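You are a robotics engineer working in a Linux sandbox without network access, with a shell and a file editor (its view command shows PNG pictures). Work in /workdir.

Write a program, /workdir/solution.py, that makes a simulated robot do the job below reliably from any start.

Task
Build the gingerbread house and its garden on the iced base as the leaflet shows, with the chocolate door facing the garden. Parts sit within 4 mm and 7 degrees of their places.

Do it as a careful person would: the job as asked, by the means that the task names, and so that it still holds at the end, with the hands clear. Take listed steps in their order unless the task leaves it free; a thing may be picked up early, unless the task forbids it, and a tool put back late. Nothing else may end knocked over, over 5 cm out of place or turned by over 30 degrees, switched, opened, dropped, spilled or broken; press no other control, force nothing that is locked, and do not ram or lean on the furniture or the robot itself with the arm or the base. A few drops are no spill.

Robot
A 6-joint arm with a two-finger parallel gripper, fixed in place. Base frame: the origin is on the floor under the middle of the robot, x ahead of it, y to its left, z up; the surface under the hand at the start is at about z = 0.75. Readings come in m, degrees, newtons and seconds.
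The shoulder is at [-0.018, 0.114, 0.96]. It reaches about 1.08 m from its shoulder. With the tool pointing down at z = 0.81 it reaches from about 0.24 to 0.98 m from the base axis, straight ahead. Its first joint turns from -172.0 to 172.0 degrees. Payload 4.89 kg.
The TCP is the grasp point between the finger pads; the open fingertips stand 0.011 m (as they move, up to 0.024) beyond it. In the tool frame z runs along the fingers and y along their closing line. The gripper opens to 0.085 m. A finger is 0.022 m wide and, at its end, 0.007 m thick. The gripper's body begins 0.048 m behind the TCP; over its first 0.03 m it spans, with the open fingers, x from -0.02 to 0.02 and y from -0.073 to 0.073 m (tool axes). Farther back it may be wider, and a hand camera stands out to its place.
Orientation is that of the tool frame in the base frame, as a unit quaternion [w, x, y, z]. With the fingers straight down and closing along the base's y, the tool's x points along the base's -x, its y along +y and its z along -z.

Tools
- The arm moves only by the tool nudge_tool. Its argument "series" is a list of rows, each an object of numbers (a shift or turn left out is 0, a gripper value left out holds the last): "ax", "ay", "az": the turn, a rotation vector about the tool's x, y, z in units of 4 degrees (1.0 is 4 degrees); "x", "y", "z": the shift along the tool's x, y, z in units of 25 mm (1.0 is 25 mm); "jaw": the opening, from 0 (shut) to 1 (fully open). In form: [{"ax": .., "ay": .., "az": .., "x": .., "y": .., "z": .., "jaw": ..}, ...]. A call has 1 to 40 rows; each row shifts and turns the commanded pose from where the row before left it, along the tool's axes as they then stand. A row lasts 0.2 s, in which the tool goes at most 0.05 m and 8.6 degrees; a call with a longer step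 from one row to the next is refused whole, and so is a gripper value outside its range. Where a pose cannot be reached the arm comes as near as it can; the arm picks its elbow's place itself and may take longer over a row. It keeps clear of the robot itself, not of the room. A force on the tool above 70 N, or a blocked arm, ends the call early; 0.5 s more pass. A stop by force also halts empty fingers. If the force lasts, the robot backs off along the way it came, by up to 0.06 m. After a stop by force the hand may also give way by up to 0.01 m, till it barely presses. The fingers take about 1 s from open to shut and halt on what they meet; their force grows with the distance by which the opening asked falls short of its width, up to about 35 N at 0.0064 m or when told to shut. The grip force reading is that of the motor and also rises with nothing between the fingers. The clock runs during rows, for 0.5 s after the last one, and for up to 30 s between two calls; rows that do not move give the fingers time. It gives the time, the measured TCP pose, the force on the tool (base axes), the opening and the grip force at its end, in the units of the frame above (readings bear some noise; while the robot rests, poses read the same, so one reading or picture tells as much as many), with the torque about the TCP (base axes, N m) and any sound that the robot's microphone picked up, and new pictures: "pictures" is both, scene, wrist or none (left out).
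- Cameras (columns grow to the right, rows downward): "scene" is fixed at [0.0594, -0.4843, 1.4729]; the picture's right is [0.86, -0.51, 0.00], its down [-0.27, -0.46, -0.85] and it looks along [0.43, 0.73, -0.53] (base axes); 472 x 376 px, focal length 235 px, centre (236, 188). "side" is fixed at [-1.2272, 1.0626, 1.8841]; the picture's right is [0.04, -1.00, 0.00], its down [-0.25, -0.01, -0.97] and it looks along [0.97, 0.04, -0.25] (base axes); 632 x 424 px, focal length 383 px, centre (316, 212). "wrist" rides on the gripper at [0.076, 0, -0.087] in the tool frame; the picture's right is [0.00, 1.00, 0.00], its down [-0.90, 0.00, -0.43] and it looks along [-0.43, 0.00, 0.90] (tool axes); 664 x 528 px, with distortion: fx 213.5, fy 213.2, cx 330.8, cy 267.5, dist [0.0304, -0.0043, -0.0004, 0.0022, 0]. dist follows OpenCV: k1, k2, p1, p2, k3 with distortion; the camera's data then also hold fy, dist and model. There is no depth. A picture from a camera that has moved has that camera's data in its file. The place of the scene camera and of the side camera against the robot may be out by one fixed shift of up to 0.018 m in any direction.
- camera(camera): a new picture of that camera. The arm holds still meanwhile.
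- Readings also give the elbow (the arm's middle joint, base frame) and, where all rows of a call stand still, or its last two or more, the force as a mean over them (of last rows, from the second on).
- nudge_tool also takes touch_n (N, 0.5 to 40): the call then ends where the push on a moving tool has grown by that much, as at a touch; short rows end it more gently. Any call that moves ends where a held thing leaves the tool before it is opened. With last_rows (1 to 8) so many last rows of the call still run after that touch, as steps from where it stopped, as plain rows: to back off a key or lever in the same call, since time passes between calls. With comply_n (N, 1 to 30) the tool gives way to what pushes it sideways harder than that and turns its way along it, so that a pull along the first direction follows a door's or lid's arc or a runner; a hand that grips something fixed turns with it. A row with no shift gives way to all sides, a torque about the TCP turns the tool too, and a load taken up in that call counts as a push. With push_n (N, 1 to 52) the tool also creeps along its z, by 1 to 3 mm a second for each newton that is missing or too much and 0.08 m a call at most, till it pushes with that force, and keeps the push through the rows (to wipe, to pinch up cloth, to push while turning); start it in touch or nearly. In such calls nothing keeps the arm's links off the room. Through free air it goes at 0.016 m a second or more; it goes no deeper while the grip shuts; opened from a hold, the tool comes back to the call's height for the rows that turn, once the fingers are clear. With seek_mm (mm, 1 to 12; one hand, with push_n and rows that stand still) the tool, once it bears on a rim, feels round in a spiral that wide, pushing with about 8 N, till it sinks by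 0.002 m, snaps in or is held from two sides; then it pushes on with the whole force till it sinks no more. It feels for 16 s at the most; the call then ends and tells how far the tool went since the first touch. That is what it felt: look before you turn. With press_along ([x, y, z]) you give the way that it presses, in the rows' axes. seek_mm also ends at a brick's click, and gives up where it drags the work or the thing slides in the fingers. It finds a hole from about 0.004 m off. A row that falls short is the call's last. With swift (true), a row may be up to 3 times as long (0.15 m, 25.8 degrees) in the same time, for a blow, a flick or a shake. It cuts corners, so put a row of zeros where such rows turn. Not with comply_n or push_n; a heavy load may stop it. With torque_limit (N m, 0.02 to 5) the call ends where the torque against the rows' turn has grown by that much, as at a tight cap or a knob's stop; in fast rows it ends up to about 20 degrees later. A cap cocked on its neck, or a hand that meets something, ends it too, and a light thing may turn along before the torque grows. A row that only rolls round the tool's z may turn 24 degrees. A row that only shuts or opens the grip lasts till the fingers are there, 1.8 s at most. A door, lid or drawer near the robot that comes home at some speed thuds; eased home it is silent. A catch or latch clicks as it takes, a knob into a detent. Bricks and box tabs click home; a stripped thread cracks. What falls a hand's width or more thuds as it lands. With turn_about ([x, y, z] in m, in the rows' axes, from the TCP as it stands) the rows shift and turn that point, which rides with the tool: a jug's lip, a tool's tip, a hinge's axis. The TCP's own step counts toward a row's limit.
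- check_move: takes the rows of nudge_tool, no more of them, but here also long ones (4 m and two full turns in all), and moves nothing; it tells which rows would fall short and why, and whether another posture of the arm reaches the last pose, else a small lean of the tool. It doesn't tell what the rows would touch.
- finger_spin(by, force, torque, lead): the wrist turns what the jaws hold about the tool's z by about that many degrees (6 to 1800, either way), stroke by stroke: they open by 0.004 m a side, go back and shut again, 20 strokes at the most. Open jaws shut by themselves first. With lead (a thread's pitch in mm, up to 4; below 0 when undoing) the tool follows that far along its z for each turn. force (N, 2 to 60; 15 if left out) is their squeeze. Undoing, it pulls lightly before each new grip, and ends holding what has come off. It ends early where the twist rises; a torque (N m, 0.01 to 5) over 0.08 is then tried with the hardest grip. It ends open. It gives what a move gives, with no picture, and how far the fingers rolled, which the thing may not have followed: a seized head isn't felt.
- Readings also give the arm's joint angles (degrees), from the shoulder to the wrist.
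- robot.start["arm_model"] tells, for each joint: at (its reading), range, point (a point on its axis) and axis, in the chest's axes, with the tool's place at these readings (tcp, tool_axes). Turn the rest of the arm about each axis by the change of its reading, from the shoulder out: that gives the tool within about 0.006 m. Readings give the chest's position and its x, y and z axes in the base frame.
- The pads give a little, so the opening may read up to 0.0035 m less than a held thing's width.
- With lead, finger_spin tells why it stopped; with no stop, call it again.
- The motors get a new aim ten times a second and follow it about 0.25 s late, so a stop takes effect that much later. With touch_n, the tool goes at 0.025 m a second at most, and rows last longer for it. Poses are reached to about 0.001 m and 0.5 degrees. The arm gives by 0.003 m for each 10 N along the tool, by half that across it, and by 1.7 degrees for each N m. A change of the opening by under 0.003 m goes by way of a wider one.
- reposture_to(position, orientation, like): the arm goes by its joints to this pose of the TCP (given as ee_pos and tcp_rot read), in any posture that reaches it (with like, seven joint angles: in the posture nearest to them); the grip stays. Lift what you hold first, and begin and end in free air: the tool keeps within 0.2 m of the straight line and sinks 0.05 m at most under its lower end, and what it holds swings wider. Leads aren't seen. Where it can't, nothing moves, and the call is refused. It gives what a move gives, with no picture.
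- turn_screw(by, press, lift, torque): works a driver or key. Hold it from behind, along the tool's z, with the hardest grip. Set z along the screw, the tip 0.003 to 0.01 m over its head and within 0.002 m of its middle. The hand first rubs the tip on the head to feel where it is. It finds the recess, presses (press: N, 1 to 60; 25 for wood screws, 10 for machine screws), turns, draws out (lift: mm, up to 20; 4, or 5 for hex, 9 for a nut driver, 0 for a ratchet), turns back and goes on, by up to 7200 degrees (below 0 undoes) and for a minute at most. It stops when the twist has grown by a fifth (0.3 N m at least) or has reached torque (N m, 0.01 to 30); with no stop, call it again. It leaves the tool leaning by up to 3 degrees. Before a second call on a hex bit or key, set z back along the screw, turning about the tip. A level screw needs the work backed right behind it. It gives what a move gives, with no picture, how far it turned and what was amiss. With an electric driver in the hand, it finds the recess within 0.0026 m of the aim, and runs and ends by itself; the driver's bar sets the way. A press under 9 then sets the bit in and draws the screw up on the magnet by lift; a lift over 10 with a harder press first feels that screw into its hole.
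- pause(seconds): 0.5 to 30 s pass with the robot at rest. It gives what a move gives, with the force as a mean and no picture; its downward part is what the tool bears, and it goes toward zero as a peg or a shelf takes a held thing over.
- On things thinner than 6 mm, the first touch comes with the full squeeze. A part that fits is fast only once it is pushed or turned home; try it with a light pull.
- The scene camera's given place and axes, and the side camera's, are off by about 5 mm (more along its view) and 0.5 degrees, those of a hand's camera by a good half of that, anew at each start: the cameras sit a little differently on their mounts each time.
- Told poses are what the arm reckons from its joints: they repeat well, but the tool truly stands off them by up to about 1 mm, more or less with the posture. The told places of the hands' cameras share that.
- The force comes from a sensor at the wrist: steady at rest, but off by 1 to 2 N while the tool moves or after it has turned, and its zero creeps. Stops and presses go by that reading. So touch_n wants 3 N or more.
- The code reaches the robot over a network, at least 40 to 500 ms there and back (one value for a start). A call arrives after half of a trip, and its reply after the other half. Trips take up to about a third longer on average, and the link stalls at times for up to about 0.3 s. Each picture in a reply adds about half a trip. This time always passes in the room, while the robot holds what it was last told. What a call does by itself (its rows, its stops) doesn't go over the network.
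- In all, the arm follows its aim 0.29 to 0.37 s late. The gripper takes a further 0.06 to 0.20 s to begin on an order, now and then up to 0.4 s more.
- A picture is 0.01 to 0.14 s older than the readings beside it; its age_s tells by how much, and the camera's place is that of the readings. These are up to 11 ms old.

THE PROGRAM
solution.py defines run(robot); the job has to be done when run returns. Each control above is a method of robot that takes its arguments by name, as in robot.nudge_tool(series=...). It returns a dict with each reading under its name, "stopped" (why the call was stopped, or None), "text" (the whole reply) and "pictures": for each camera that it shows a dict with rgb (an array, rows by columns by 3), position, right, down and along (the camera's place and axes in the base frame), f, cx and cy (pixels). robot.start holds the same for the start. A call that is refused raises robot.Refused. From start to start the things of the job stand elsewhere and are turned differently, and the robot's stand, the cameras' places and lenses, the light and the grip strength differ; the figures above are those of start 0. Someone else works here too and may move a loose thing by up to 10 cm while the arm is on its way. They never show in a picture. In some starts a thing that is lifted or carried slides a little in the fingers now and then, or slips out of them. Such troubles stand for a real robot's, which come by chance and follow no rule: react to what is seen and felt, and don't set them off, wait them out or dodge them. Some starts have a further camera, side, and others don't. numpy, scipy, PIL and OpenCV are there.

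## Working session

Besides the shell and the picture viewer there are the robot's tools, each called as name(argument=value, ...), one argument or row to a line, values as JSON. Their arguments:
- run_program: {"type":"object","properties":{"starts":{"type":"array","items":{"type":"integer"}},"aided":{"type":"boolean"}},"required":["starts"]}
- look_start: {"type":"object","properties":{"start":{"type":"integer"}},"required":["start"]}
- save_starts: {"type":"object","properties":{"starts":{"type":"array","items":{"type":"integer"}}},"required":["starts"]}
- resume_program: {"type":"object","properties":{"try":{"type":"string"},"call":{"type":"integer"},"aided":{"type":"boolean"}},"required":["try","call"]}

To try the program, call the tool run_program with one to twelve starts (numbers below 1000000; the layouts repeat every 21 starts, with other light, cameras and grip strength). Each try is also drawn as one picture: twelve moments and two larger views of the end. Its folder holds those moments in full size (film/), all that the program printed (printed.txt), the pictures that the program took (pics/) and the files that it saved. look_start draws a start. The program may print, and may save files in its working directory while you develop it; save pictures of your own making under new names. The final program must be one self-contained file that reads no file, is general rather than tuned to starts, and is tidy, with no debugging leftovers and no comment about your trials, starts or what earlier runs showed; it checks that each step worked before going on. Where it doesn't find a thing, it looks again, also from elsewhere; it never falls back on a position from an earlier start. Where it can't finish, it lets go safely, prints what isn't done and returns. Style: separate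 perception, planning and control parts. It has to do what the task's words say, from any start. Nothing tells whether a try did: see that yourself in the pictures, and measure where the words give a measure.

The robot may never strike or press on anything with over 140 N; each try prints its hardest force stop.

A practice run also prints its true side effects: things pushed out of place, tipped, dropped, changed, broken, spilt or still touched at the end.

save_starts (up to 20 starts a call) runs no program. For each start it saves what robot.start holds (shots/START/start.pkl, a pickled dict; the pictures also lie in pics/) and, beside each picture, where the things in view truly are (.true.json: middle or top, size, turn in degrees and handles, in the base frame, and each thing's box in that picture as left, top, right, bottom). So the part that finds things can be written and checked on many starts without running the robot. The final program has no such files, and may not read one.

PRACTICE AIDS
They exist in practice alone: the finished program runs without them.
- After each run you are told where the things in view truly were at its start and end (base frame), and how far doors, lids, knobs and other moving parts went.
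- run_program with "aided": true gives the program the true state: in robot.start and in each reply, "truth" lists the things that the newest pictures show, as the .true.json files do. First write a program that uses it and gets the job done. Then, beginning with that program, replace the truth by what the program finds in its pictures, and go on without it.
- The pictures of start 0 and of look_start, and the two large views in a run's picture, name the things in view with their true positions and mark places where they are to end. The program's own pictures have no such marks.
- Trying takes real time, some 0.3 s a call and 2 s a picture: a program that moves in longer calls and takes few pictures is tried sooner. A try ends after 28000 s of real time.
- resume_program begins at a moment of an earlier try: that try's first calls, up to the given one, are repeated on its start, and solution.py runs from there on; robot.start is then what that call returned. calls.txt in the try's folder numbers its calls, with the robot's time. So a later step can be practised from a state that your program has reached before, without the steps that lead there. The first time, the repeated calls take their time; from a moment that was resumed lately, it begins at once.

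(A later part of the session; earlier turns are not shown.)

```bash
cd /workdir; sed -n 20,60p src/20_kit.py; cat src/40_planning.py
```

```text
def withdrawn(tool, distance):
    """The tool pose from which the fingers come to a grip, and to which they leave it."""
    return shift(z=distance) @ tool if abs(tool[2, 1]) < 0.1 else tool @ shift(z=-distance)


def fingertip(opening):
    """How far the fingertips stand beyond the TCP."""
    return np.sqrt(0.0575 ** 2 - (opening / 2 - 0.0057) ** 2) - 0.033


@lru_cache(None)
def gripper(opening):
    """The gripper's shape in the tool frame."""
    h, t = opening / 2 / MM, fingertip(opening) / MM
    knuckle = np.interp(opening, [0, 0.04, 0.085], [55, 61, 62]), np.interp(opening, [0, 0.085], [-63, -87])
    finger = [(h, t), (h + 8, t), (h + 14, t - 22), (h + 15, t - 37), (h, t - 37)]
    joint = [(h, t - 37), (h + 20, t - 37), (h + 32, t - 47), (knuckle[0] + 7, knuckle[1] + 3),
             (knuckle[0] + 5, knuckle[1] - 7), (20, -90), (7, -78), (h, t - 50)]
    link = [(h + 1, t - 40), (h + 14, t - 40), (20, -78), (7, -78)]
    prisms = [Prism(ring(0, 0, 78, 12), -190, -66, LYING), block(0, 0, 38, 36, -66, -50),
              block(-48, 0, 21, 44, -135, -85)]
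    for side in (-1, 1):
        for outline, half in ((finger, 11), (joint, 14), (link, 19.5)):
            prisms.append(Prism([(side * y, z) for y, z in outline], -half, half, SIDEWAYS))
    return Shape(*prisms)


@dataclass(frozen=True)
class Pinch:
    """How the fingers close on a part.  Lengths are in millimetres."""
    width: float         # of the part there
    asked: float         # the opening to ask for; less could crush the part
    snug: float          # the widest opening at which it is held well
    firm: float = 0.0    # the least grip force, in newtons, with which it is
    run_up: tuple = (4, 7)       # the least and the most play from which to close on it anew

    def opening(self, play):
        return round(min((self.width + play) * MM, FULL_OPENING), 4)


@dataclass(eq=False)


# ======================================================================================== planning

class Trouble(Exception):
    """A step did not work."""


class Hopeless(Exception):
    """A part is past saving."""


class Kinematics:
    """The arm's joints, from the model in the first reading.  Poses are in the robot's frame."""

    def __init__(self, start):
        model = start["arm_model"]
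        real = np.any(model["axis"], axis=1)
        self.points = np.add(model["point"], start["chest position"])[real]
        self.axes, self.rest, self.limits = (np.array(model[key])[real] for key in ("axis", "at", "range"))
        self.tool = reading_pose(start)

    def forward(self, angles):
        """The tool's pose, and each joint's point and axis."""
        T, joints = np.eye(4), []
        for point, axis, change in zip(self.points, self.axes, angles - self.rest):
            joints.append((apply(T, point), T[:3, :3] @ axis))
            T = T @ shift(*point) @ turn(*axis * change) @ shift(*-point)
        return T @ self.tool, *np.swapaxes(joints, 0, 1)

    def inverse(self, pose, reserve=0.0):
        """The joint angles for a pose, or None if they do not keep `reserve` away from their limits."""
        angles = self.rest.copy()
        for _ in range(40):
            tool, points, axes = self.forward(angles)
            error = np.r_[pose[:3, 3] - tool[:3, 3], np.radians(rotvec(pose @ inv(tool)))]
            if np.linalg.norm(error) < 1e-6:
                angles[-1] = wrap(angles[-1])
                within = np.abs(angles - self.limits.mean(1)) < np.ptp(self.limits, 1) / 2 - reserve
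                return angles if within.all() else None
            jacobian = np.c_[np.cross(axes, tool[:3, 3] - points), axes].T
            change = np.degrees(np.linalg.lstsq(jacobian, error, rcond=1e-3)[0])
            angles += change / max(1.0, np.abs(change).max() / 25)
            angles[2] = max(angles[2], 1.0)      # the elbow stays bent the same way
        return None

    def glide(self, start, end, stride, swivel):
        """Poses on the way to `end`: the TCP goes straight, and the tool turns as the joints would turn it."""
        distance, angle = apart(start, end)
        if distance < stride and angle < swivel:
            return [end]
        a, b = self.inverse(start, -5), self.inverse(end, -5)
        if a is None or b is None:
            raise Trouble("the arm does not reach there")
        turned = lambda count: [self.forward(angles)[0] for angles in np.linspace(a, b, count + 1)]
        rate = 8 * max(apart(p, q)[1] for p, q in pairwise(turned(8)))
        poses = turned(int(max(distance / stride, rate / swivel)) + 1)
        for pose, point in zip(poses, np.linspace(start[:3, 3], end[:3, 3], len(poses))):
            pose[:3, 3] = point
        return poses[1:-1] + [end]


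def raised(pose, height):
    return shift(z=max(0.0, height - pose[2, 3])) @ pose


def legs(route, length):
    """The route in pieces of about this length; a degree of turning counts as a millimetre and a half."""
    progress = np.cumsum([0, *(np.dot(apart(a, b), [1, 1.5 * MM]) for a, b in pairwise(route))])
    pieces = progress * np.ceil(progress[-1] / length) // (progress[-1] + MM)
    return np.split(np.array(route), np.flatnonzero(np.diff(pieces)) + 1)


def nudge(misses):
    """Where to aim after so many misses, along and across in leeways: a spiral round the reckoned place."""
    angle = np.radians(137.5) * (misses - 1)
    return np.sqrt(misses % 12) * np.array([-0.6 * np.cos(angle), 0.3 * np.sin(angle)])


@dataclass
class Plan:
    """How to take a part up, and where to set it down if it cannot go straight to its place."""
    grip: Grip
    opening: float
    cost: float
    rest: np.ndarray = None


class Planner:
    """Chooses grips, seats and routes that keep the hand clear of the things, given as (shape, pose), the base and
    the fixtures first."""

    RISKS = {12: 0, 7: 0, 4: 4, 2: 11, 1: 16}    # the cost of each margin, in millimetres
    DETOUR = 16                                  # the cost of setting a part down on the way
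    SHOVE = 31                                   # the cost of pushing it into the open first
    CORNER, SIZE = np.array([-700, -600]), np.array([1400, 1200])    # of the height maps, whose cells are millimetres
    BENDS = grid((0, -0.12, 0.12), (0, -0.12, -0.24, 0.12), [0])

    def __init__(self, kinematics, kit, things):
        self.kinematics, self.kit = kinematics, kit
        (_, base), _, *things = things
        self.floor, heights = (np.full(self.SIZE, level, np.float32) for level in (TABLE, -1.0))
        levels = [(oblong(0, -20, 760, 340), np.eye(4), BOARD), (oblong(0, 0, 240, 250), base, 0.0)]
        levels += [(outline, base, SLOT) for outline in BASE_SLOTS]
        levels += [(outline, base, 0.8 * MM) for outline in BASE_PATH]
        levels += [(fixture.corners / MM, np.eye(4), fixture.far) for fixture in FIXTURES.solids]
        for outline, pose, level in levels:
            corners = self.cells(apply(pose, np.insert(outline, 2, 0, axis=1) * MM))
            cv2.fillConvexPoly(self.floor, np.array(corners[::-1], np.int32).T.copy(), level)
        for shape, pose in [*things, (LEAFLET, np.eye(4))]:
            points = apply(pose, shape.skin)
            np.maximum.at(heights, self.cells(points), points[:, 2])
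        widen = lambda relief, by: cv2.dilate(relief, cv2.getStructuringElement(cv2.MORPH_ELLIPSE, (2 * by + 1,) * 2))
        self.hollows = -widen(-self.floor, 4)
        self.reliefs = {margin: np.maximum(widen(self.floor, margin) + 0.8 * MM,
                                           widen(heights, margin) + margin * MM / 2) for margin in self.RISKS}

    def cells(self, points):
        cells = np.round(points[..., :2] / MM).astype(int) - self.CORNER
        return tuple(np.moveaxis(np.clip(cells, 0, self.SIZE - 1), -1, 0))

    def overlap(self, points, margin):
        """How far the points would have to rise to be clear by the margin."""
        return (self.reliefs[margin][self.cells(points)] - points[..., 2]).max(-1)

    def body(self, tool, opening, reserve):
        """Points on the hand and the wrist; None if the pose is not in reach with this reserve (1 is ample, 0 none)."""
        angles = self.kinematics.inverse(self.kit @ tool, 7 * reserve)
        if angles is None:
            return None
        joints = self.kinematics.forward(angles)[1]
        wrist = [*apply(inv(self.kit), joints[3:5]), apply(tool, [0, 0, -WRIST_LENGTH])]
        points = np.vstack([apply(tool, gripper(opening).skin), apply(tool, CAMERA_BODY.skin),
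                            *(joint + WRIST_JOINT for joint in wrist)])
        off_own_body = np.linalg.norm((joints[3] - joints[0])[:2]) > 0.162 + 0.018 * reserve
        return points if off_own_body and points[:, 0].max() < ROOM_WALL - 0.014 * reserve else None

    def room(self, tool, opening):
        """The margin in millimetres that the hand has there and on its way in and out; -1 if that is out of reach."""
        if tool[2, 2] > -0.52:
            return -1
        if self.overlap(apply(tool, gripper(opening).skin), 1) > 0:
            return 0
        margin = max(self.RISKS)
        for distance, reserve in ((0, 1), (0.05, 0.7)):
            points = self.body(withdrawn(tool, distance), opening, reserve)
            if points is None:
                return -1
            margin = next((less for less in self.RISKS if less <= margin and self.overlap(points, less) <= 0), 0)
        return margin

    def viewpoint(self, view):
        """The view, raised or drawn toward the middle of the work till the arm can take it."""
        inward = unit(np.array([0, -0.04, view[2, 3]]) - view[:3, 3])
        for pull, rise in sorted(grid(np.arange(12), np.arange(5)), key=sum):
            if self.room(shift(*inward * 0.02 * pull + [0, 0, 0.025 * rise]) @ view, 0.04) >= 7:
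                return shift(*inward * 0.02 * pull + [0, 0, 0.025 * rise]) @ view
        raise Trouble("there is no room to look")

    def route(self, start, end, opening, load=None, clearance=10 * MM):
        """Waypoints that lead over everything.  A load, given as points in the tool frame, is kept low, so it is
        rather taken round things than over them."""
        stride, swivel, margin = (20 * MM, 6.5, 12) if load is None else (7 * MM, 4, 7)
        onward = self.kinematics.glide(self.kit @ start, self.kit @ end, stride, swivel)
        line = inv(self.kit) @ np.array([self.kit @ start, *onward])
        share = np.linspace(0, 1, len(line))[:, None]
        scale = min(1.0, apart(start, end)[0] / 0.25)
        ways = [steps(np.c_[3 * share * (1 - share) * ((1 - share) * a + share * b) * scale / MM, 0 * share * a]) @ line
                for a, b in product(self.BENDS, self.BENDS)]
        run = lambda way: np.r_[0, np.linalg.norm(np.diff(way[:, :2, 3], axis=0), axis=1).cumsum()]

        def cost(way):
            if load is None:
                return run(way)[-1]
            points = apply(way, load[::7])
            heights = points[..., 2].min(1) + self.overlap(points, 12) - BOARD
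            off_board = np.maximum(-0.15 - points[..., 1].mean(1), 0)
            return np.diff(run(way)) @ (1 + (heights + 3 * off_board)[1:] / 0.03) + 5 * np.diff(run(way)).max()

        for way in sorted(ways, key=cost)[:60]:
            needs = []
            for tool, gone in zip(way, run(way)):
                points = self.body(tool, opening, 0 if gone > 0.04 else -1)
                if points is None:
                    break
                points = points if load is None else np.vstack([points, apply(tool, load)])
                needs.append(tool[2, 3] + self.overlap(points, margin) + clearance)
            else:
                if load is None:
                    way[:, 2, 3] = np.maximum(way[:, 2, 3], max(needs))
                    return [*way[:-1:2], way[-1], end]
                needs[0], needs[-1] = max(needs[0], start[2, 3]), max(needs[-1], end[2, 3])
                way[:, 2, 3] = (maximum_filter1d(needs, 3) - 2 * np.abs(run(way)[:, None] - run(way))).max(1)
                return [*way, end]
        raise Trouble("there is no way there")

    def options(self, part, pose, grips):
        """The plans for taking a part at this pose with these grips, the best first."""
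        plans = []
        for grip in grips:
            tool = pose @ grip.tool
            cost = grip.cost + abs(wrap(heading_of(tool) - 80)) / 90 + 6 * part.failed.count(grip)
            for play, tightness in ((12, 0), (7, 2.5), (5, 5)):
                opening = grip.pinch.opening(play)
                margin = self.room(tool, opening)
                if margin > 0:
                    plans.append(Plan(grip, opening, cost + tightness + self.RISKS[margin]))
                if margin < 0 or margin >= 7:
                    break
        return sorted(plans, key=lambda plan: plan.cost)

    def free_places(self, kind, turned, spots, margin):
        """The poses at those spots where a part that is turned so can rest, with this margin all round."""
        turned = turned @ inv(kind.shape.middle)
        turned = shift(z=-apply(turned, kind.shape.skin)[:, 2].min()) @ turned
        points = spots[:, None] + apply(turned, kind.shape.skin[::3])
        levels = self.floor[self.cells(points)].max(1)
        borne = (levels[:, None] - self.hollows[self.cells(points)] < MM).mean(1)
        even = borne >= (0.7 if kind in PLATES and abs(turned[2, 1]) > 0.9 else 1)
        free = even & (levels >= BOARD - MM) & (self.overlap(points, margin) < levels + 2 * MM)
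        return [shift(*spot[:2], level) @ turned for spot, level in zip(spots[free], levels[free])]

    def resting_places(self, kind, pose):
        """Free level places for a part in each of its stances, the most open and the nearest first."""
        spots = grid(np.arange(-0.33, 0.28, 0.03), np.arange(-0.165, 0.11, 0.025), [0])
        around = np.insert(ring(0, 0, 0.1, 8) + ring(0, 0, 0.2, 12), 2, 0, axis=1)
        crowding = np.maximum(self.reliefs[12][self.cells(spots[:, None] + around)] - BOARD, 0).mean(1)
        spots = spots[np.argsort(crowding + 0.06 * np.linalg.norm(spots - pose[:3, 3], axis=1))]
        places = [entry for stance, yaw in product(kind.stances, range(0, 360, 45))
                  for entry in enumerate(self.free_places(kind, turn(z=yaw) @ stance, spots, 7)[:12:2])]
        return [place for _, place in sorted(places, key=lambda entry: entry[0])]

    def landing(self, kind, pose, grip):
        """The nearest place to stand a plate that is at this pose, with room for the hand and for some error."""
        spots = grid(np.arange(-0.35, 0.3, 0.008), np.arange(-0.17, 0.13, 0.008), [0])
        yaw = bearing(pose[:3, 0])
        places = [place for way in {yaw, yaw // 90 * 90, yaw // 90 * 90 + 90}
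                  for place in self.free_places(kind, turn(z=way), spots, 12)]
        for place in sorted(places, key=lambda place: np.dot(apart(place, pose), [1, MM])):
            if self.room(shift(z=-6 * MM) @ place @ grip.tool, grip.pinch.opening(12)) >= 7:
                return place
        raise Trouble("there is no room to set it down")

    def bed(self, pose, grip):
        """An open place to lay down a pop that is at this pose."""
        for place, spin in product(self.resting_places(POP, pose), range(0, 360, 15)):
            if self.room(place @ turn(z=spin) @ grip.tool, grip.pinch.opening(12)) >= 7:
                return place @ turn(z=spin)
        raise Trouble("there is no room to lay it down")

    def lift(self, kind, pose, grip):
        """Tool poses that take a gripped part off its resting place.

        A lying gable would swing down from its lug, so it is tipped up with its foot on the ground, as far as the
        hand has room."""
        if grip.pinch is not LUG:
            return [shift(*(pose[:3, 2] if pose[2, 2] > 0.7 else np.array([0, 0, 1])) * 14 * MM) @ pose @ grip.tool]
        hinge, tools = shift(*apply(pose, [0, np.sign(pose[2, 1]) * 4 * MM, 0])), []
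        for angles in np.linspace(0, rotvec(swing(pose[:3, 2], [0, 0, 1])), 13)[1:]:
            tipped = hinge @ turn(*angles) @ inv(hinge) @ pose
            points = apply(tipped, kind.shape.skin)
            tool = shift(z=(self.floor[self.cells(points)] - points[:, 2]).max() + 1.5 * MM) @ tipped @ grip.tool
            if tools and self.room(tool, LUG.opening(0)) < 1:
                break
            tools.append(tool)
        return tools

    def detour(self, part, pose):
        """The first move on the shortest way from an awkward pose to one from which the part can go to its place."""
        grips, places = part.kind.grips, self.resting_places(part.kind, pose)
        fits = lru_cache(None)(lambda i, grip: self.room(places[i] @ grip.tool, grip.pinch.opening(12)) >= 4)
        options, onward = self.options(part, pose, grips), [grip for grip in grips if grip.final and grip.cost < 2]
        for plan in options:
            if plan.grip.pinch is LUG:
                plan.cost += 3 * max(0, 9 - len(self.lift(part.kind, pose, plan.grip)))
        options.sort(key=lambda plan: plan.cost)
        for _ in range(3):
            useful = [i for i in range(len(places)) if any(fits(i, grip) for grip in onward)]
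            for plan, i in product(options, useful):
                if fits(i, plan.grip):
                    return replace(plan, cost=plan.cost + self.DETOUR, rest=places[i])
            onward = [grip for grip in grips if grip.cost < 2 and any(fits(i, grip) for i in useful)]
        return None

    def ready(self, kind, pose):
        """Whether a part rests so that, once gripped, it is known well enough to go straight to its place."""
        if kind is POP and pose[2, 2] < 0.97:
            level = np.ptp(self.floor[self.cells(apply(pose, POP_AXIS))]) < MM
            return level and abs(pose[2, 2] - POP_LYING[2, 2]) < 1e-4
        return kind not in PLATES or stands(pose)

    def take(self, part, seats):
        """The best plan for taking a part up; None if there is no room to."""
        grips = [grip for grip in part.kind.grips if grip.final] if self.ready(part.kind, part.pose) else []
        plans = self.options(part, part.pose, grips)[:8]
        for plan in plans:
            margin = max(self.room(seat @ plan.grip.tool, plan.grip.pinch.opening(7)) for seat in seats)
            plan.cost += self.RISKS.get(margin, 30) / 2
        plans = sorted(plans, key=lambda plan: plan.cost)[:1]
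        if not plans or plans[0].cost > self.DETOUR + 8:
            plans += filter(None, [self.detour(part, part.pose)])
        return min(plans, key=lambda plan: plan.cost, default=None)

    def shove(self, part):
        """Two tool poses between which the fingertips push a lying part into the open; None if they cannot."""
        points = apply(part.pose, part.kind.shape.skin)
        height = points[:, 2].max() - self.floor[self.cells(points)].min()
        if height > 0.045 or stands(part.pose) and part.kind in PLATES:
            return None
        centre, strokes = part.pose[:3, 3] if part.kind is POP else points.mean(0), []
        for length, way in grid((0.02, 0.035, 0.055), range(0, 360, 15)):
            frame = shift(*centre) @ turn(z=way)
            swept = points + np.arange(length, 4 * MM, -5 * MM)[:, None, None] * frame[:3, 0]
            if self.overlap(swept, 1).max() > 2 * MM:
                continue
            around = swept[0].mean(0) + np.insert(ring(0, 0, 0.07, 12) + ring(0, 0, 0.16, 12), 2, 0, axis=1)
            crowding = np.clip(self.reliefs[7][self.cells(around)] - points[:, 2].min(), 0, 0.03).mean() / MM
            crowding += min((risk for margin, risk in self.RISKS.items() if self.overlap(swept[0], margin) < 2 * MM),
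                            default=20)
            x, y, z = apply(inv(frame), points).T
            for rise, heading in grid((0, 0.3, 0.55), range(0, 360, 90)):
                tip = rise * z.max()
                back = x[(np.abs(y) < 14 * MM) & (z > tip - 2 * MM)].min() - 14 * MM
                stroke = [frame @ hand(back + gone, 0, tip + fingertip(SHOVING), heading)
                          for gone in (0, length + 3 * MM)]
                strokes.append((crowding + 100 * length + 4 * rise + abs(wrap(way + heading - 80)) / 90, stroke))
        for least in (4, 1):
            for _, (start, end) in sorted(strokes, key=lambda entry: entry[0]):
                if all(self.room(tool, SHOVING) >= least for tool in (start, (start + end) / 2, end)):
                    return start, end
        return None

    def seat(self, seats, held, opening):
        """The seat that leaves the hand most room and lets the camera see the base."""
        def merit(seat):
            tool = seat @ inv(held)
            room = self.room(tool, opening)
            view = np.cos(np.radians(heading_of(tool) - bearing([0, 0.06, 0] - seat[:3, 3])))
            return -np.inf if room < 0 else (room or -10) + 3 * view

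        best = max(seats, key=merit)
        if merit(best) == -np.inf:
            raise Trouble("its place is out of reach")
        return best
```

```bash
cd /workdir; cat src/35_parts.py; cat dev/lib.py; ls runs | tail -5; ls runs/043* | head -30
```

```text
# ---------------------------------------------------------------------------------------- the parts

def likeness(colours, tint):
    """How well the colours match a tint, given as shares of red and green (0 to 1)."""
    shares = (colours[..., :2] + 1) / (colours.sum(-1, keepdims=True) + 3)
    grey = np.array([1 / 3, 1 / 3])
    way = np.subtract(tint, grey)
    depth = (shares - grey) @ way / (way @ way)
    aside = np.abs(cross2(shares - grey, way)) / (way @ way) / np.maximum(depth, 0.5)
    return np.clip((depth - 0.5) / 0.25, 0, 1) * np.clip((0.3 - aside) / 0.12, 0, 1)


def traces(shot, shape, pose, others, grazing=0.2):
    """The contour samples of a shape that show in the shot, in the shape's frame."""
    contours = shape.contours(apply(inv(pose), shot.eye), grazing)
    seen = shot.sees(apply(pose, contours[0] + 0.3 * MM * contours[2]), [(shape, pose), *others])
    return [column[seen] for column in contours]


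def flanks(shot, points, along, out, poses, reach):
    """For each pose, the colours just inside and just outside the contour samples."""
    placed = apply(poses, points)
    pixels, normals = shot.normals(placed, apply(poses, points + along) - placed)
    outward = shot.project(apply(poses, points + out * 0.1 * MM)) - pixels
    normals *= np.sign((outward * normals).sum(-1, keepdims=True)) * reach
    return shot.sample(pixels - normals), shot.sample(pixels + normals)


def contrast(a, b):
    return np.tanh(np.abs(a - b).sum(-1) / (0.15 * (a + b).sum(-1) + 15))


def refine(shots, shape, place, start, slack, others):
    """Fits the numbers v of the pose place(v) to nearby edges; also gives the share of the rim that they bear out.

    A seventh number is the swell: by how many millimetres the shape looks larger all round than it is."""
    def misfit(v):
        pose = place(v)
        return np.concatenate([((shot.project(apply(pose, points + v[6] * MM * out)) - found) * normals).sum(1)
                               for shot, points, out, found, normals, _ in matches])

    v = start
    for reach in (3, 2, 1.5):
        pose, matches, expected = place(v), [], 0
        for shot in shots:
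            points, along, out, rim = traces(shot, shape, pose, others)
            if len(points) < 4:
                continue
            pixels, normals = shot.normals(apply(pose, points + v[6] * MM * out), along @ pose[:3, :3].T)
            found, strength = shot.find_edges(pixels, normals, reach)
            matches.append((shot, *(column[strength > 2.5] for column in (points, out, found, normals, rim))))
            expected += rim.sum()
        if expected < 4:
            return v, 0.0
        v = solve(misfit, v, np.r_[slack, 0.3], reach / 4)
    return v, ((np.abs(misfit(v)) < 0.8) & np.concatenate([match[-1] for match in matches])).sum() / expected


def tinted(shot, kind, pose, others):
    """The share of the part's visible rim that has the kind's tint."""
    *samples, rim = traces(shot, kind.shape, pose, others)
    if rim.sum() < 4:
        return 0.0
    return likeness(flanks(shot, *samples, pose[None], 2.5)[0][0, rim], kind.tint).mean()


def fit(shots, kind, guess, slack, others=(), pivot=None):
    """The pose of a part near a guess and how well the shots bear it out (0 to 1).

    `slack` is how far the pose may be off, as six numbers in the axes of `pivot` (the part's own if left out)."""
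    pivot = guess if pivot is None else pivot
    slack, rest = np.array(slack, float), inv(pivot) @ guess
    place = lambda v: pivot @ step(v) @ rest

    def merits(moves, reach):
        total = np.zeros(len(moves))
        for shot in shots:
            points, along, out, rim = traces(shot, kind.shape, pivot @ moves[0] @ rest, others)
            if len(points):
                inner, outer = flanks(shot, points + swell * MM * out, along, out, pivot @ moves @ rest, reach)
                colouring = likeness(inner, kind.tint) - 0.5 * likeness(outer, kind.tint)
                total += (contrast(inner, outer) + 0.5 * rim * colouring).sum(1)
        return total

    swell = 0.0
    for _ in range(2):
        v, support = refine(shots, kind.shape, place, np.r_[hunt(merits, slack), swell], slack, others)
        if abs(v[6] - swell) < 0.25:
            break
        swell = v[6]
    return place(v), support * min(1.0, max(tinted(shot, kind, place(v), others) for shot in shots) / 0.3)


def level_at(kind, pose):
    return shift(*(pose @ kind.shape.middle)[:3, 3])


def aim_stick(shots, middle, tilts, others):
    """The pose of a pop with its ball at `middle`, and how clearly the shots show its stick (0 to 1).

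    Unless it stands in a socket, the stick is sought at these tilts, as a white ridge of the right length."""
    standing = in_socket(middle, others[0][1])
    if standing is not None:
        return standing, 1.0
    tilts, bearings = np.radians(grid(tilts, np.arange(0, 360, 1.5))).T
    ways = np.c_[np.sin(tilts) * np.cos(bearings), np.sin(tilts) * np.sin(bearings), -np.cos(tilts)]
    lengths = np.r_[np.linspace(15, 47, 14), 53, 55, 57] * MM
    axis, on_stick = middle + ways[:, None] * lengths[:, None], lengths < STICK
    ridge, count = 0, 0
    for shot in shots:
        across, pixels = unit(np.cross(ways[:, None], axis - shot.eye)) * MM, shot.project(axis)
        covered = shot.mask([(BALL.shape, shift(*middle)), *others[2:]], 0)
        seen = shot.framed(pixels) & (shot.sample(pixels, covered, cv2.INTER_NEAREST) == 0)
        profile = np.array([shot.sample(shot.project(axis + side * across)) + 1
                            for side in (-4.5, -3, -1, 0, 1, 3, 4.5)])
        tint = np.abs(profile[3] / profile[3].mean(-1, keepdims=True) - [1.02, 1, 0.97]).sum(-1)
        light = np.log(profile.mean(-1))
        rise = light[[2, 4]].mean(0) + light[2:5].max(0) - 2 * np.maximum(light[:2].min(0), light[5:].min(0))
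        white = np.clip(1.5 - 6 * tint, 0, 1)
        ridge += (np.tanh(np.maximum(rise, 0) / 0.35) * white * seen) @ np.where(on_stick, 1, -1)
        count += seen[:, on_stick].sum(1)
    clearness = ridge / np.maximum(count, 7 * len(shots))
    best = np.argmax(clearness - 0.3 * np.abs(ways[:, 2] + POP_LYING[2, 2]))
    return shift(*middle) @ swing([0, 0, -1], ways[best]), min(1.0, clearness[best] / 0.3)


def true_up_tree(shot, pose, others):
    """A standing tree's pose, set along its length by where its green ends; seen edge-on, little else tells that."""
    *samples, rim = traces(shot, TREE.shape, pose, others)
    ends = rim & (np.abs(samples[1][:, 1]) > 0.9)
    if ends.sum() < 8:
        return pose
    poses = pose @ steps(np.outer(np.arange(-4, 4, 0.1), np.eye(6)[0]))
    inner, outer = flanks(shot, *(column[ends] for column in samples), poses, 1.5)
    return poses[gaussian_filter1d(((inner - outer) @ [-1, 2, -1]).sum(1), 4).argmax()]


def confirm(shot, kind, pose, others):
    """The pose of a resting part that is expected at `pose`, and how well the shot bears it out."""
    body = BALL if kind is POP else kind
    slack, pivot = (kind.stray, pose) if stands(pose) else ((2, 2, 0.6, 0.6, 0.6, 2), level_at(body, pose))
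    found, support = fit([shot], body, pose, slack, others, pivot)
    if support < 0.75:
        wider = fit([shot], body, pose, np.multiply(slack, [3.5, 2.5, 1, 1, 1, 2.5]), others, pivot)
        found, support = max((found, support), wider, key=lambda entry: entry[1])
    if kind is POP:
        found, clearness = aim_stick([shot], found[:3, 3], [angle_between(pose[:3, 2], [0, 0, 1])], others)
        support *= clearness
    if kind is TREE and stands(found):
        found = true_up_tree(shot, found, others)
    return settled(kind, found), support


def door_strength(shot, pose, others):
    """How much less red than its surroundings a gable's -y face is where a door would be (0 to 1)."""
    def redness(xs):
        points = apply(pose, grid(xs, [-6], np.arange(12, 31, 3)) * MM)
        points = points[shot.sees(points, others)]
        if len(points) < 9:
            return np.nan
        colours = shot.sample(shot.project(points))
        return np.median((colours[:, 0] - colours[:, 2]) / (colours.sum(1) + 10))

    flanking = redness([-32, -29, -26, -23, 23, 26, 29, 32])
    return np.nan_to_num(1 - redness(np.arange(-8, 9, 2)) / flanking) if flanking > 0.15 else 0.0


# --------------------------------------------------------------------------------- parts gone astray

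def find_balls(shot):
    """Rough middles of the cake pops' balls in the shot, from their sizes in it."""
    pink = (likeness(cv2.GaussianBlur(shot.rgb, (0, 0), 1), POP.tint) > 0.4).astype(np.uint8)
    pink = cv2.morphologyEx(pink, cv2.MORPH_OPEN, np.ones((5, 5), np.uint8))
    middles = []
    for blob in cv2.findContours(pink, cv2.RETR_EXTERNAL, cv2.CHAIN_APPROX_NONE)[0]:
        rays = shot.rays(blob[:, 0])
        facing = swing([0, 0, 1], rays.mean(0))
        flat = (apply(inv(facing), rays)[:, :2] * 1000).astype(np.float32)
        middle, radius = cv2.minEnclosingCircle(flat)
        if cv2.contourArea(flat) > 0.45 * np.pi * radius ** 2:
            ray = apply(facing, unit(np.array([*middle, 1000])))
            middles.append(shot.eye + ray * BALL_RADIUS / (radius / 1000 + 0.3 / shot.focal[0]))
    return [middle for middle in middles if -0.05 < middle[2] < 0.07]


def locate_pop(shots, middle, others):
    """The pose of a resting pop whose ball is near `middle`, and how well the shots bear it out."""
    near = [ball for shot in shots[1:] for ball in spot_part(shot, POP, others) if np.linalg.norm(ball - middle) < 0.06]
    sight = swing([0, 0, 1], unit(middle - shots[0].eye))
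    fits = [fit(shots, BALL, shift(*ball), (3, 3, 8, 0.01, 0.01, 0.01), others, shift(*ball) @ sight)
            for ball in [middle, *near[:2]]]
    showing = lambda pose: sum(len(traces(shot, BALL.shape, pose, others)[0]) for shot in shots)
    pose, support = max(fits, key=lambda found: found[1] * showing(found[0]))
    if not TABLE < pose[2, 3] < STICK:
        return pose, 0.0
    pose, clearness = aim_stick(shots, pose[:3, 3], np.arange(19, 113, 3), others)
    return pose, support * clearness


def evidence(shot, kind, others):
    """For each pixel: 1 where it has the kind's tint and no known thing explains it, -1 where it lacks it, else 0."""
    blurred = cv2.GaussianBlur(shot.rgb, (0, 0), 1)
    tint = (likeness(blurred, kind.tint) > 0.5).astype(np.uint8)
    unknown = shot.mask([thing for thing in others if thing[0] not in (BASE, FIXTURES)], 2)
    if kind is FENCE:        # it has the colour of the table
        places = shot.ground(grid(*map(np.arange, tint.shape))[:, ::-1], BOARD)
        unknown |= (np.abs(places[:, :2] - [0, -0.02]) > [0.376, 0.166]).any(1).reshape(tint.shape)
    explained = unknown
    if kind is CANDY:        # it may lie on the roof, where only the knobs have its colour
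        explained = shot.mask([(KNOB if shape is ROOF.shape else shape, pose) for shape, pose in others
                               if shape in (ROOF.shape, POP.shape)], 3)
    gaps = cv2.getStructuringElement(cv2.MORPH_ELLIPSE, (19, 19) if kind is CANDY else (5, 5))
    tint = binary_fill_holes(cv2.morphologyEx(tint * (1 - explained), cv2.MORPH_CLOSE, gaps))
    return np.where(tint, 1, unknown - 1.0).astype(np.float32)


def spot_part(shot, kind, others):
    """Rough places where the shot may show a part of this kind that is not among the others."""
    if kind is POP:
        known = [pose[:3, 3] - shot.eye for shape, pose in others if shape is POP.shape]
        return [middle for middle in find_balls(shot)
                if all(np.linalg.norm(np.cross(ball, unit(middle - shot.eye))) > BALL_RADIUS for ball in known)]
    blobs = (evidence(shot, kind, others) > 0).astype(np.uint8)
    blobs = cv2.morphologyEx(blobs, cv2.MORPH_OPEN, np.ones((3, 3), np.uint8))
    _, _, stats, middles = cv2.connectedComponentsWithStats(blobs)
    order = [i + 1 for i in np.argsort(-stats[1:, cv2.CC_STAT_AREA])[:2] if stats[i + 1, cv2.CC_STAT_AREA] > 120]
    sights = [np.vstack([shot.ground(middles[i], level) for level in np.arange(MM, 0.12, 5 * MM)]) for i in order]
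    places = [sight[shot.past_fingers().sees(sight, others).argmax()] for sight in sights]
    return [place for place in places if (np.abs(place[:2]) < [0.45, 0.27]).all()]


def silhouette_poses(shots, kind, middle, others):
    """Distinct poses near `middle` in which the part best covers the evidence of the shots."""
    random, centred = np.random.default_rng(0), inv(kind.shape.middle)
    points, areas = np.vstack([solid.patches(kind.shape.size / 9) for solid in kind.shape.solids]).swapaxes(0, 1)
    maps = [evidence(shot, kind, others) for shot in shots]

    def merits(poses, blur):
        placed = apply(poses @ centred, points).astype(np.float32)
        normals, total = apply(poses @ centred, points + areas) - placed, 0
        for shot, signs in zip(shots, maps):
            sight = shot.eye - placed
            spans = np.maximum((sight * normals).sum(-1), 0) / (sight ** 2).sum(-1) ** 1.5
            total += (spans * shot.sample(shot.project(placed), cv2.GaussianBlur(signs, (0, 0), blur))).sum(1)
        sunk = np.maximum(BOARD - 3 * MM - placed[..., 2].min(1), 0)
        return total - np.abs(total) * sunk / 0.05

    starts = steps(np.c_[random.normal(0, 18, (3000, 3)) + [0, 0, 10], np.zeros((3000, 3))])
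    starts[:, :3, :3] = Rotation.random(len(starts), random_state=0).as_matrix()
    stances = [*kind.stances, turn(x=180)]
    for pose in starts[::2]:
        pose[:3, :3] = (turn(z=random.uniform(0, 360)) @ stances[random.integers(len(stances))])[:3, :3]
    starts = shift(*middle) @ starts
    elite = starts[np.argsort(-merits(starts, 5))[:96]]
    for count, scatter in zip((96, 96, 48, 48, 24, 24, 24, 12, 12, 12), np.geomspace(10, 1.2, 10)):
        moves = random.normal(0, scatter, (count, 30, 6)) * [0.6, 0.6, 0.6, 1, 1, 1] * (np.arange(30) > 0)[:, None]
        tries = np.repeat(elite[:count], 30, 0) @ steps(moves.reshape(-1, 6))
        merit = merits(tries, 0.5 + scatter / 3).reshape(count, 30)
        elite = tries[np.arange(count) * 30 + merit.argmax(1)][np.argsort(-merit.max(1))]
    twins = [np.eye(4), turn(z=180)]
    distinct = []
    for pose in [*elite[:1], elite[0] @ turn(x=180), elite[0] @ turn(y=180), *elite[1:]]:
        if all(apart(pose @ twin, other)[1] > 15 for other in distinct for twin in twins):
            distinct.append(pose)
    return [pose @ centred for pose in distinct[:4]]


def locate_part(shots, kind, middle, others):
    """The pose of a part that lies anyhow near `middle`, and how well the shots bear it out."""
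    if kind is POP:
        pose, support = locate_pop(shots, middle, others)
    else:
        pose, support = max((fit(shots, kind, guess, (2.5, 2.5, 5, 4, 4, 3), others, level_at(kind, guess))
                             for guess in silhouette_poses(shots, kind, middle, others)), key=lambda found: found[1])
    return settled(kind, pose), support


# ---------------------------------------------------------------------------------- the part in hand

class Tracing:
    """The edges of a held part as one shot shows them.  Of a plate that is seen edge-on, only those across it count."""

    def __init__(self, shot, kind, held):
        self.kind, pose, shot = kind, shot.tool @ held, shot.past_fingers()
        points, along, _, _ = traces(shot, kind.shape, pose, [(FIXTURES, np.eye(4))], 0.02)
        placed = apply(pose, points)
        found, strength = shot.find_edges(*shot.normals(placed, along @ pose[:3, :3].T), 6 if kind is ROOF else 2.5)
        placed = shot.eye + shot.rays(found) * np.linalg.norm(placed - shot.eye, axis=1, keepdims=True)
        self.points, self.along = apply(inv(pose), placed), along
        first, second = likeness(self.flanks(shot, pose[None], 2.5)[:, 0], kind.tint)
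        along = self.along = along * np.where(first >= second, 1, -1)[:, None]
        inner = np.minimum(first, second) > 0.6        # whether the part shows on both sides
        keep = (strength > 2) & (np.maximum(first, second) > 0.6)
        if kind in PLATES and abs(held[1, 1]) > 0.9:
            pixels, normals = self.pixels(shot, pose)
            inner |= ~shot.sees(shot.eye + shot.rays(pixels - 2.5 * normals), [(kind.shape, pose)])
            keep &= np.abs(along[:, 1]) > 0.9
        self.points, self.along, self.inner = self.points[keep], along[keep], inner[keep]
        self.learn_shading(shot, pose)

    def pixels(self, shot, poses):
        placed = apply(poses, self.points)
        return shot.normals(placed, apply(poses, self.points + self.along) - placed)

    def flanks(self, shot, poses, reach):
        pixels, normals = self.pixels(shot, poses)
        return shot.sample([pixels + reach * normals, pixels - reach * normals])

    def learn_shading(self, shot, pose):
        first, second = np.log(self.flanks(shot, pose[None], 1.5)[:, 0] + 8).mean(-1)
        self.shading = np.tanh((first - second) / 0.05)

    def agreement(self, shot, poses, reach=1.5):
        """For each pose, how well the shot shows the edges there (0 to 1)."""
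        first, second = np.log(self.flanks(shot, poses, reach) + 8)
        sides = self.flanks(shot, poses, reach + 1)
        (on, off), black = likeness(sides, self.kind.tint), sides[1].sum(-1) < 50
        inner = np.tanh((first - second).mean(-1) / 0.07) * self.shading * np.maximum(off, black)
        outer = np.tanh(np.linalg.norm(first - second, axis=-1) / 0.35) * (1 - off / 2)
        utmost = np.where(self.inner, self.shading ** 2, 1).sum() + 1e-6
        return (on * np.where(self.inner, inner, outer)).sum(1) / utmost

    def search(self, shot, pose, pivot, slack):
        """The pose near the given one that agrees best; `slack` is in the axes of `pivot`."""
        rest = inv(pivot) @ pose
        v = hunt(lambda moves, reach: 30 * self.agreement(shot, pivot @ moves @ rest, reach), slack, 4000)
        pixels, normals = self.pixels(shot, pivot @ step(v) @ rest)
        found, strength = shot.find_edges(pixels, normals, 2)
        misfit = lambda v: ((self.pixels(shot, pivot @ step(v) @ rest)[0] - found) * normals).sum(1)[strength > 2]
        return pivot @ step(solve(misfit, v, slack, 0.5)) @ rest

    def follow(self, shot, held):
        """The part's pose in the tool frame, and how well the shot bears it out.

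        The simplest account is believed unless another is clearly better: the part has not moved; it has sunk; it
        has moved anyhow."""
        pads, pose = shot.tool @ shift(z=12 * MM), shot.tool @ held
        best = held, self.agreement(shot, pose[None])[0]
        for pivot, slack in (shift(*pads[:3, 3]), (0.1, 0.1, 10, 0.01, 0.01, 0.01)), (pads, self.kind.slide):
            if best[1] < 0.7:
                slid = self.search(shot, pose, pivot, np.array(slack))
                support = self.agreement(shot, slid[None])[0]
                note("   follow", round(best[1], 2), six(inv(pads) @ slid @ inv(held) @ shift(z=12*MM)), round(support, 2))
                if support > best[1] + 0.2:
                    best = inv(shot.tool) @ slid, support
        if best[1] > 0.5:
            self.learn_shading(shot, shot.tool @ best[0])
        return best


def true_up_pop(shot, held):
    """A lifted pop's pose in the tool frame, set by where its stick ends; closing fingers roll the ball a little."""
    points, along, out, _ = HELD_POP.shape.contours(apply(inv(shot.tool @ held), shot.eye))
    tip, ball = (out[:, 2] < -0.4) & (points[:, 2] < -STICK / 2), shift(*held[:3, 3])
    rolled = ball @ steps(np.outer(np.arange(-2, 6, 0.1), np.eye(6)[4])) @ inv(ball) @ held
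    inner, outer = flanks(shot, points[tip], along[tip], out[tip], shot.tool @ rolled, 1)
    rise = gaussian_filter1d((inner - outer).mean((1, 2)), 3)
    note("   roll", rise.argmax() / 10 - 2, rise.max())
    return rolled[rise.argmax()] if rise.max() > 15 else held


def follow_pop(others, shot, held):
    """Like Tracing.follow.  A ball shows too little of its distance to be followed freely, so the accounts are: the
    pop has slid along its stick and swung sideways; it has also sunk."""
    shot = shot.past_fingers(gripper(0.026))
    best = held, fit([shot], HELD_POP, shot.tool @ held, [0.01] * 6, others)[1]
    for way, sideways, gain in ((held[:3, 2], 4, 0.08), (shot.tool[2, :3], 0.5, 0.12)):
        pivot = shot.tool @ shift(*held[:3, 3]) @ turn(y=bearing(way[[2, 0]]))
        pose, support = fit([shot], HELD_POP, shot.tool @ best[0], (0.2, 0.2, 4, sideways, 0.5, 0.01), others, pivot)
        note("   follow", round(best[1], 2), six(inv(shot.tool @ best[0]) @ pose), round(support, 2))
        if support > best[1] + gain:
            best = inv(shot.tool) @ pose, support
    return best
import glob,pickle,json,os,sys,time
for _f in sorted(glob.glob('/workdir/src/[0-9]*.py')):
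    if not _f.endswith('debug.py'): exec(compile(open(_f).read(),_f,'exec'))
np.set_printoptions(precision=2,suppress=True,floatmode='fixed',sign=' ',linewidth=180)
def six(T): return np.r_[T[:3,3]*1000,rotvec(T)]
def note(*a): print(*a)
def rundir(k,s='*'): return k if isinstance(k,str) else sorted(glob.glob('/workdir/runs/%03d_start%s'%(k,s)))[0]
class Run:
    def __init__(s,k,start='*'):
        s.dir=rundir(k,start); s.calls={c['n']:c for c in pickle.load(open(s.dir+'/calls.pkl','rb'))}
        s.files=sorted(glob.glob(s.dir+'/pics/*_wrist.png')); s.pics=[n for n,c in s.calls.items() if 'wrist' in c['pictures']]
        s.map=dict(zip(s.pics[::-1],s.files[::-1]))
        s.rig=Rig(s.last['kit'],s.last['mount'],s.last.get('gain',np.ones(3)*1.1))
    def reply(s,n):
        c=dict(s.calls[n]); want=c['pictures']['wrist']['sum']
        k=s.files.index(s.map[n]) if n in s.map else 0
        for f in sorted(s.files,key=lambda f:abs(s.files.index(f)-k)):
            rgb=cv2.imread(f)[:,:,::-1]
            if int(rgb.astype(np.int64).sum())==want: break
        else: raise KeyError('no picture %s'%n)
        c['pictures']={'wrist':dict(c['pictures']['wrist'],rgb=rgb)}; return c
    @property
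    def last(s): return s.calls[max(s.calls)]
    @property
    def kit(s): return s.rig.kit
    def shot(s,n): return Shot(s.reply(n),s.rig)
def bgr(shot,gain=1.25): return np.ascontiguousarray(np.clip(shot.rgb[:,:,::-1]*gain,0,255).astype(np.uint8))
def sheet(ims,cols=3,out='/tmp/a.png',scale=1,labels=None):
    ims=[cv2.resize(i,None,fx=scale,fy=scale,interpolation=cv2.INTER_CUBIC if scale>=1 else cv2.INTER_AREA) for i in ims]
    h=max(i.shape[0] for i in ims); w=max(i.shape[1] for i in ims); W=np.zeros((-(-len(ims)//cols)*h,cols*w,3),np.uint8)
    for k,i in enumerate(ims):
        if labels: cv2.putText(i,str(labels[k]),(4,16),0,0.55,(0,255,255),2)
        W[k//cols*h:k//cols*h+i.shape[0],k%cols*w:k%cols*w+i.shape[1]]=i
    cv2.imwrite(out,W)
def show(r,ns,cols=4,scale=0.75,box=(0,0,664,440),out='/tmp/a.png'):
    r=r if isinstance(r,Run) else Run(r); sheet([bgr(r.shot(n))[box[1]:box[3],box[0]:box[2]] for n in ns],cols,out,scale,ns)
def overlay(shot,things,box=None,scale=3,others=(),gain=1.4):
    box=box or (0,0,664,528); im=cv2.resize(bgr(shot,gain)[box[1]:box[3],box[0]:box[2]],None,fx=scale,fy=scale,interpolation=cv2.INTER_CUBIC)
    for shape,at in things:
        P,_,N,rim=shape.contours(apply(inv(at),shot.eye)); seen=shot.sees(apply(at,P+N*0.0003),list(things)+list(others))
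        if seen.any():
            for u,k in zip((shot.project(apply(at,P[seen]))-box[:2]+0.5)*scale-0.5,rim[seen]): cv2.circle(im,tuple(np.round(u).astype(int)),1,(255,255,0) if k else (0,255,255),-1)
    return im
def rect(shot,at,xr,zr,res=0.00017,gain=1.6,y=0):
    import cam0
    class C:
        pic={'rgb':np.clip(shot.rgb,0,255).astype(np.uint8)}; proj=staticmethod(shot.project)
    return cam0.ortho(C,apply(at,[0,y,0]),at[:3,0],at[:3,2],xr,zr,res,gain)
def start_shot(k):
    d=pickle.load(open(f'/workdir/shots/{k}/start.pkl','rb')); return Shot(d,Rig())
def truth(r,n):
    out=[]
    for t in r.calls[n].get('truth',[]):
        out.append((t['name'],np.round(apply(inv(r.kit),t['centre'])*1000,1),round(wrap(t['yaw']+45)),t['tilt']))
    return out
NAMES=['wall','wall','gable','gable','roof','roof','candy','tree','tree','pop','pop','fence','fence']
MID={'wall':36.5,'gable':50.5,'roof':14,'candy':0,'tree':41,'pop':-19,'fence':22.5}
def true_held(r,n):
    """truth of carried part: centre in tool frame minus believed, tilt"""
    c=r.calls[n]; i=c['carried']
    if i is None or not c.get('truth'): return None
    tool=inv(r.kit)@reading_pose(c); mid=apply(tool@c['held'],[0,0,MID[NAMES[i]]*MM])
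    ts=[(np.linalg.norm(apply(inv(r.kit),t['centre'])-mid),t) for t in c['truth'] if NAMES[i] in t['name'] and 'leaflet' not in t['name']]
    if not ts: return None
    t=min(ts,key=lambda x:x[0])[1]
    return (apply(inv(tool),apply(inv(r.kit),t['centre']))-apply(inv(tool),mid))*1000,t['tilt'],round(wrap(t['yaw']+45))
def listing(k,st,a=0,b=9999,W=150,calls=True):
    r=Run(k,st); n=0
    for l in open(r.dir+'/log.txt'):
        l=l.rstrip()
        if l.startswith('  #'):
            n=int(l.split()[0][1:])
            if not a<=n<=b: continue
            th=true_held(r,n) if n in r.pics else None
            if calls or th is not None: print(l[:W].replace('  ',' ').replace('  ',' '),'' if th is None else 'TRUE %s tilt %s yaw %s'%(np.round(th[0],1),th[1],th[2]))
        elif a<=n<=b: print(l[:W].replace('  ',' '))
def span(k,st,name):
    r=Run(k,st); n=0; out=[]; cur=None
    for l in open(r.dir+'/log.txt'):
        if l.startswith('  #'): n=int(l.split()[0][1:])
        if l.startswith('====='):
            if cur: out.append((cur,n)); cur=None
            if name in l: cur=n+1
    if cur: out.append((cur,n))
    return out
def jumps(k,st,tol=1.5):
    """truth entries that appear at a new place while not carried"""
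    r=Run(k,st); known=[]
    for n,c in r.calls.items():
        if not c.get('truth') or not c['pictures']: continue
        tool=(inv(r.kit)@reading_pose(c))[:3,3]*1000
        for name,p,yaw,tilt in truth(r,n):
            if any(a==name and np.linalg.norm(p-q)<tol for a,q in known): continue
            new=sum(a==name for a,q in known)>=(2 if any(w in name for w in('wall','roof','tree','pop','fence')) else 1)
            if c['carried'] is not None and NAMES[c['carried']] in name and np.linalg.norm(p-tool)<70: continue
            known.append((name,p))
            if new or 'pop' in name: print(f'  #{n} t{c["time"]}',name,p,yaw,tilt)
KINDS=[p.kind for p in leaflet()]
def things_at(r,n,shot=None):
    c=r.calls[n]; out=[(KINDS[i].shape,p) for i,p in enumerate(c['parts']) if p is not None and i!=c['carried']]
    if c['carried'] is not None and shot is not None: out.append((KINDS[c['carried']].shape,shot.tool@c['held']))
    return out
def before(k,st,word):
    """call numbers of the pictures that precede log lines with this word"""
    r=Run(k,st); n=0; out=[]
    for l in open(r.dir+'/log.txt'):
        if l.startswith('  #'):
            if 'PIC' in l: n=int(l.split()[0][1:])
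        elif word in l: out.append(n)
    return out
def kin_of(r):
    """Kinematics from the layout's saved start (same arm for all)"""
    d=pickle.load(open('/workdir/shots/0/start.pkl','rb')); return Kinematics(d)
def holds_of(r):
    """(part index, tracing picture, first held, later pictures) for each hold of a run"""
    out=[]; prev=None
    for n,c in r.calls.items():
        i=c['carried']
        if i is not None and prev is None: out.append([i,max(m for m in r.pics if m<n),c['held'],[]])
        if i is not None and n in r.pics: out[-1][3].append(n)
        prev=i
    return out
def true_move(r,n,i,held):
    c=r.calls[n]; tool=inv(r.kit)@reading_pose(c); mid=apply(tool@held,[0,0,MID[NAMES[i]]*MM])
    ts=[apply(inv(r.kit),t['centre']) for t in c.get('truth',[]) if NAMES[i] in t['name'] and 'leaflet' not in t['name']]
    if not ts: return np.full(3,np.nan)
    t=min(ts,key=lambda t:np.linalg.norm(t-mid)); return (apply(inv(tool),t)-apply(inv(tool),mid))*1000
import re
def L(k,st,a,b):
    r=Run(k,st); n=0
    for l in open(r.dir+'/log.txt'):
        l=l.rstrip()
        if l.startswith('  #'):
            n=int(l.split()[0][1:])
            if not a<=n<=b: continue
            th=true_held(r,n) if n in r.pics else None
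            l=re.sub(r" t[\d.]+","",l,count=1); l=re.sub(r'(\.\d)\d',r'\1',l[:l.index(']')])+l[l.index(']'):]
            l=l.replace('touch_n=','T').replace(' PIC','').replace('stopped in row','STOP')
            print(re.sub(' +',' ',l)[:120],'' if th is None else 'TRUE %s t%s y%s'%(np.round(th[0],1).tolist(),th[1],th[2]))
        elif a<=n<=b and not l.startswith(('   register','   align')): print(re.sub(' +',' ',l)[:100])
def F(k,st,a,b):
    n=0
    for l in open(rundir(k,st)+'/log.txt'):
        l=l.rstrip()
        if l.startswith('  #'):
            n=int(l.split()[0][1:])
            if a<=n<=b and ('PIC' in l or 'stopped' in l): print(' '.join(l.split())[:170])
        elif a<=n<=b: print(' '.join(l.split())[:190])
043_start238
043_start239
043_start240
043_start241
043_start245
runs/043_start230:
calls.txt
film
film.png
pics
printed.txt
solution.py

runs/043_start231:
calls.txt
film
film.png
pics
printed.txt
solution.py

runs/043_start232:
calls.txt
film
film.png
pics
printed.txt
solution.py

runs/043_start234:
calls.txt
film
film.png
pics
printed.txt
```

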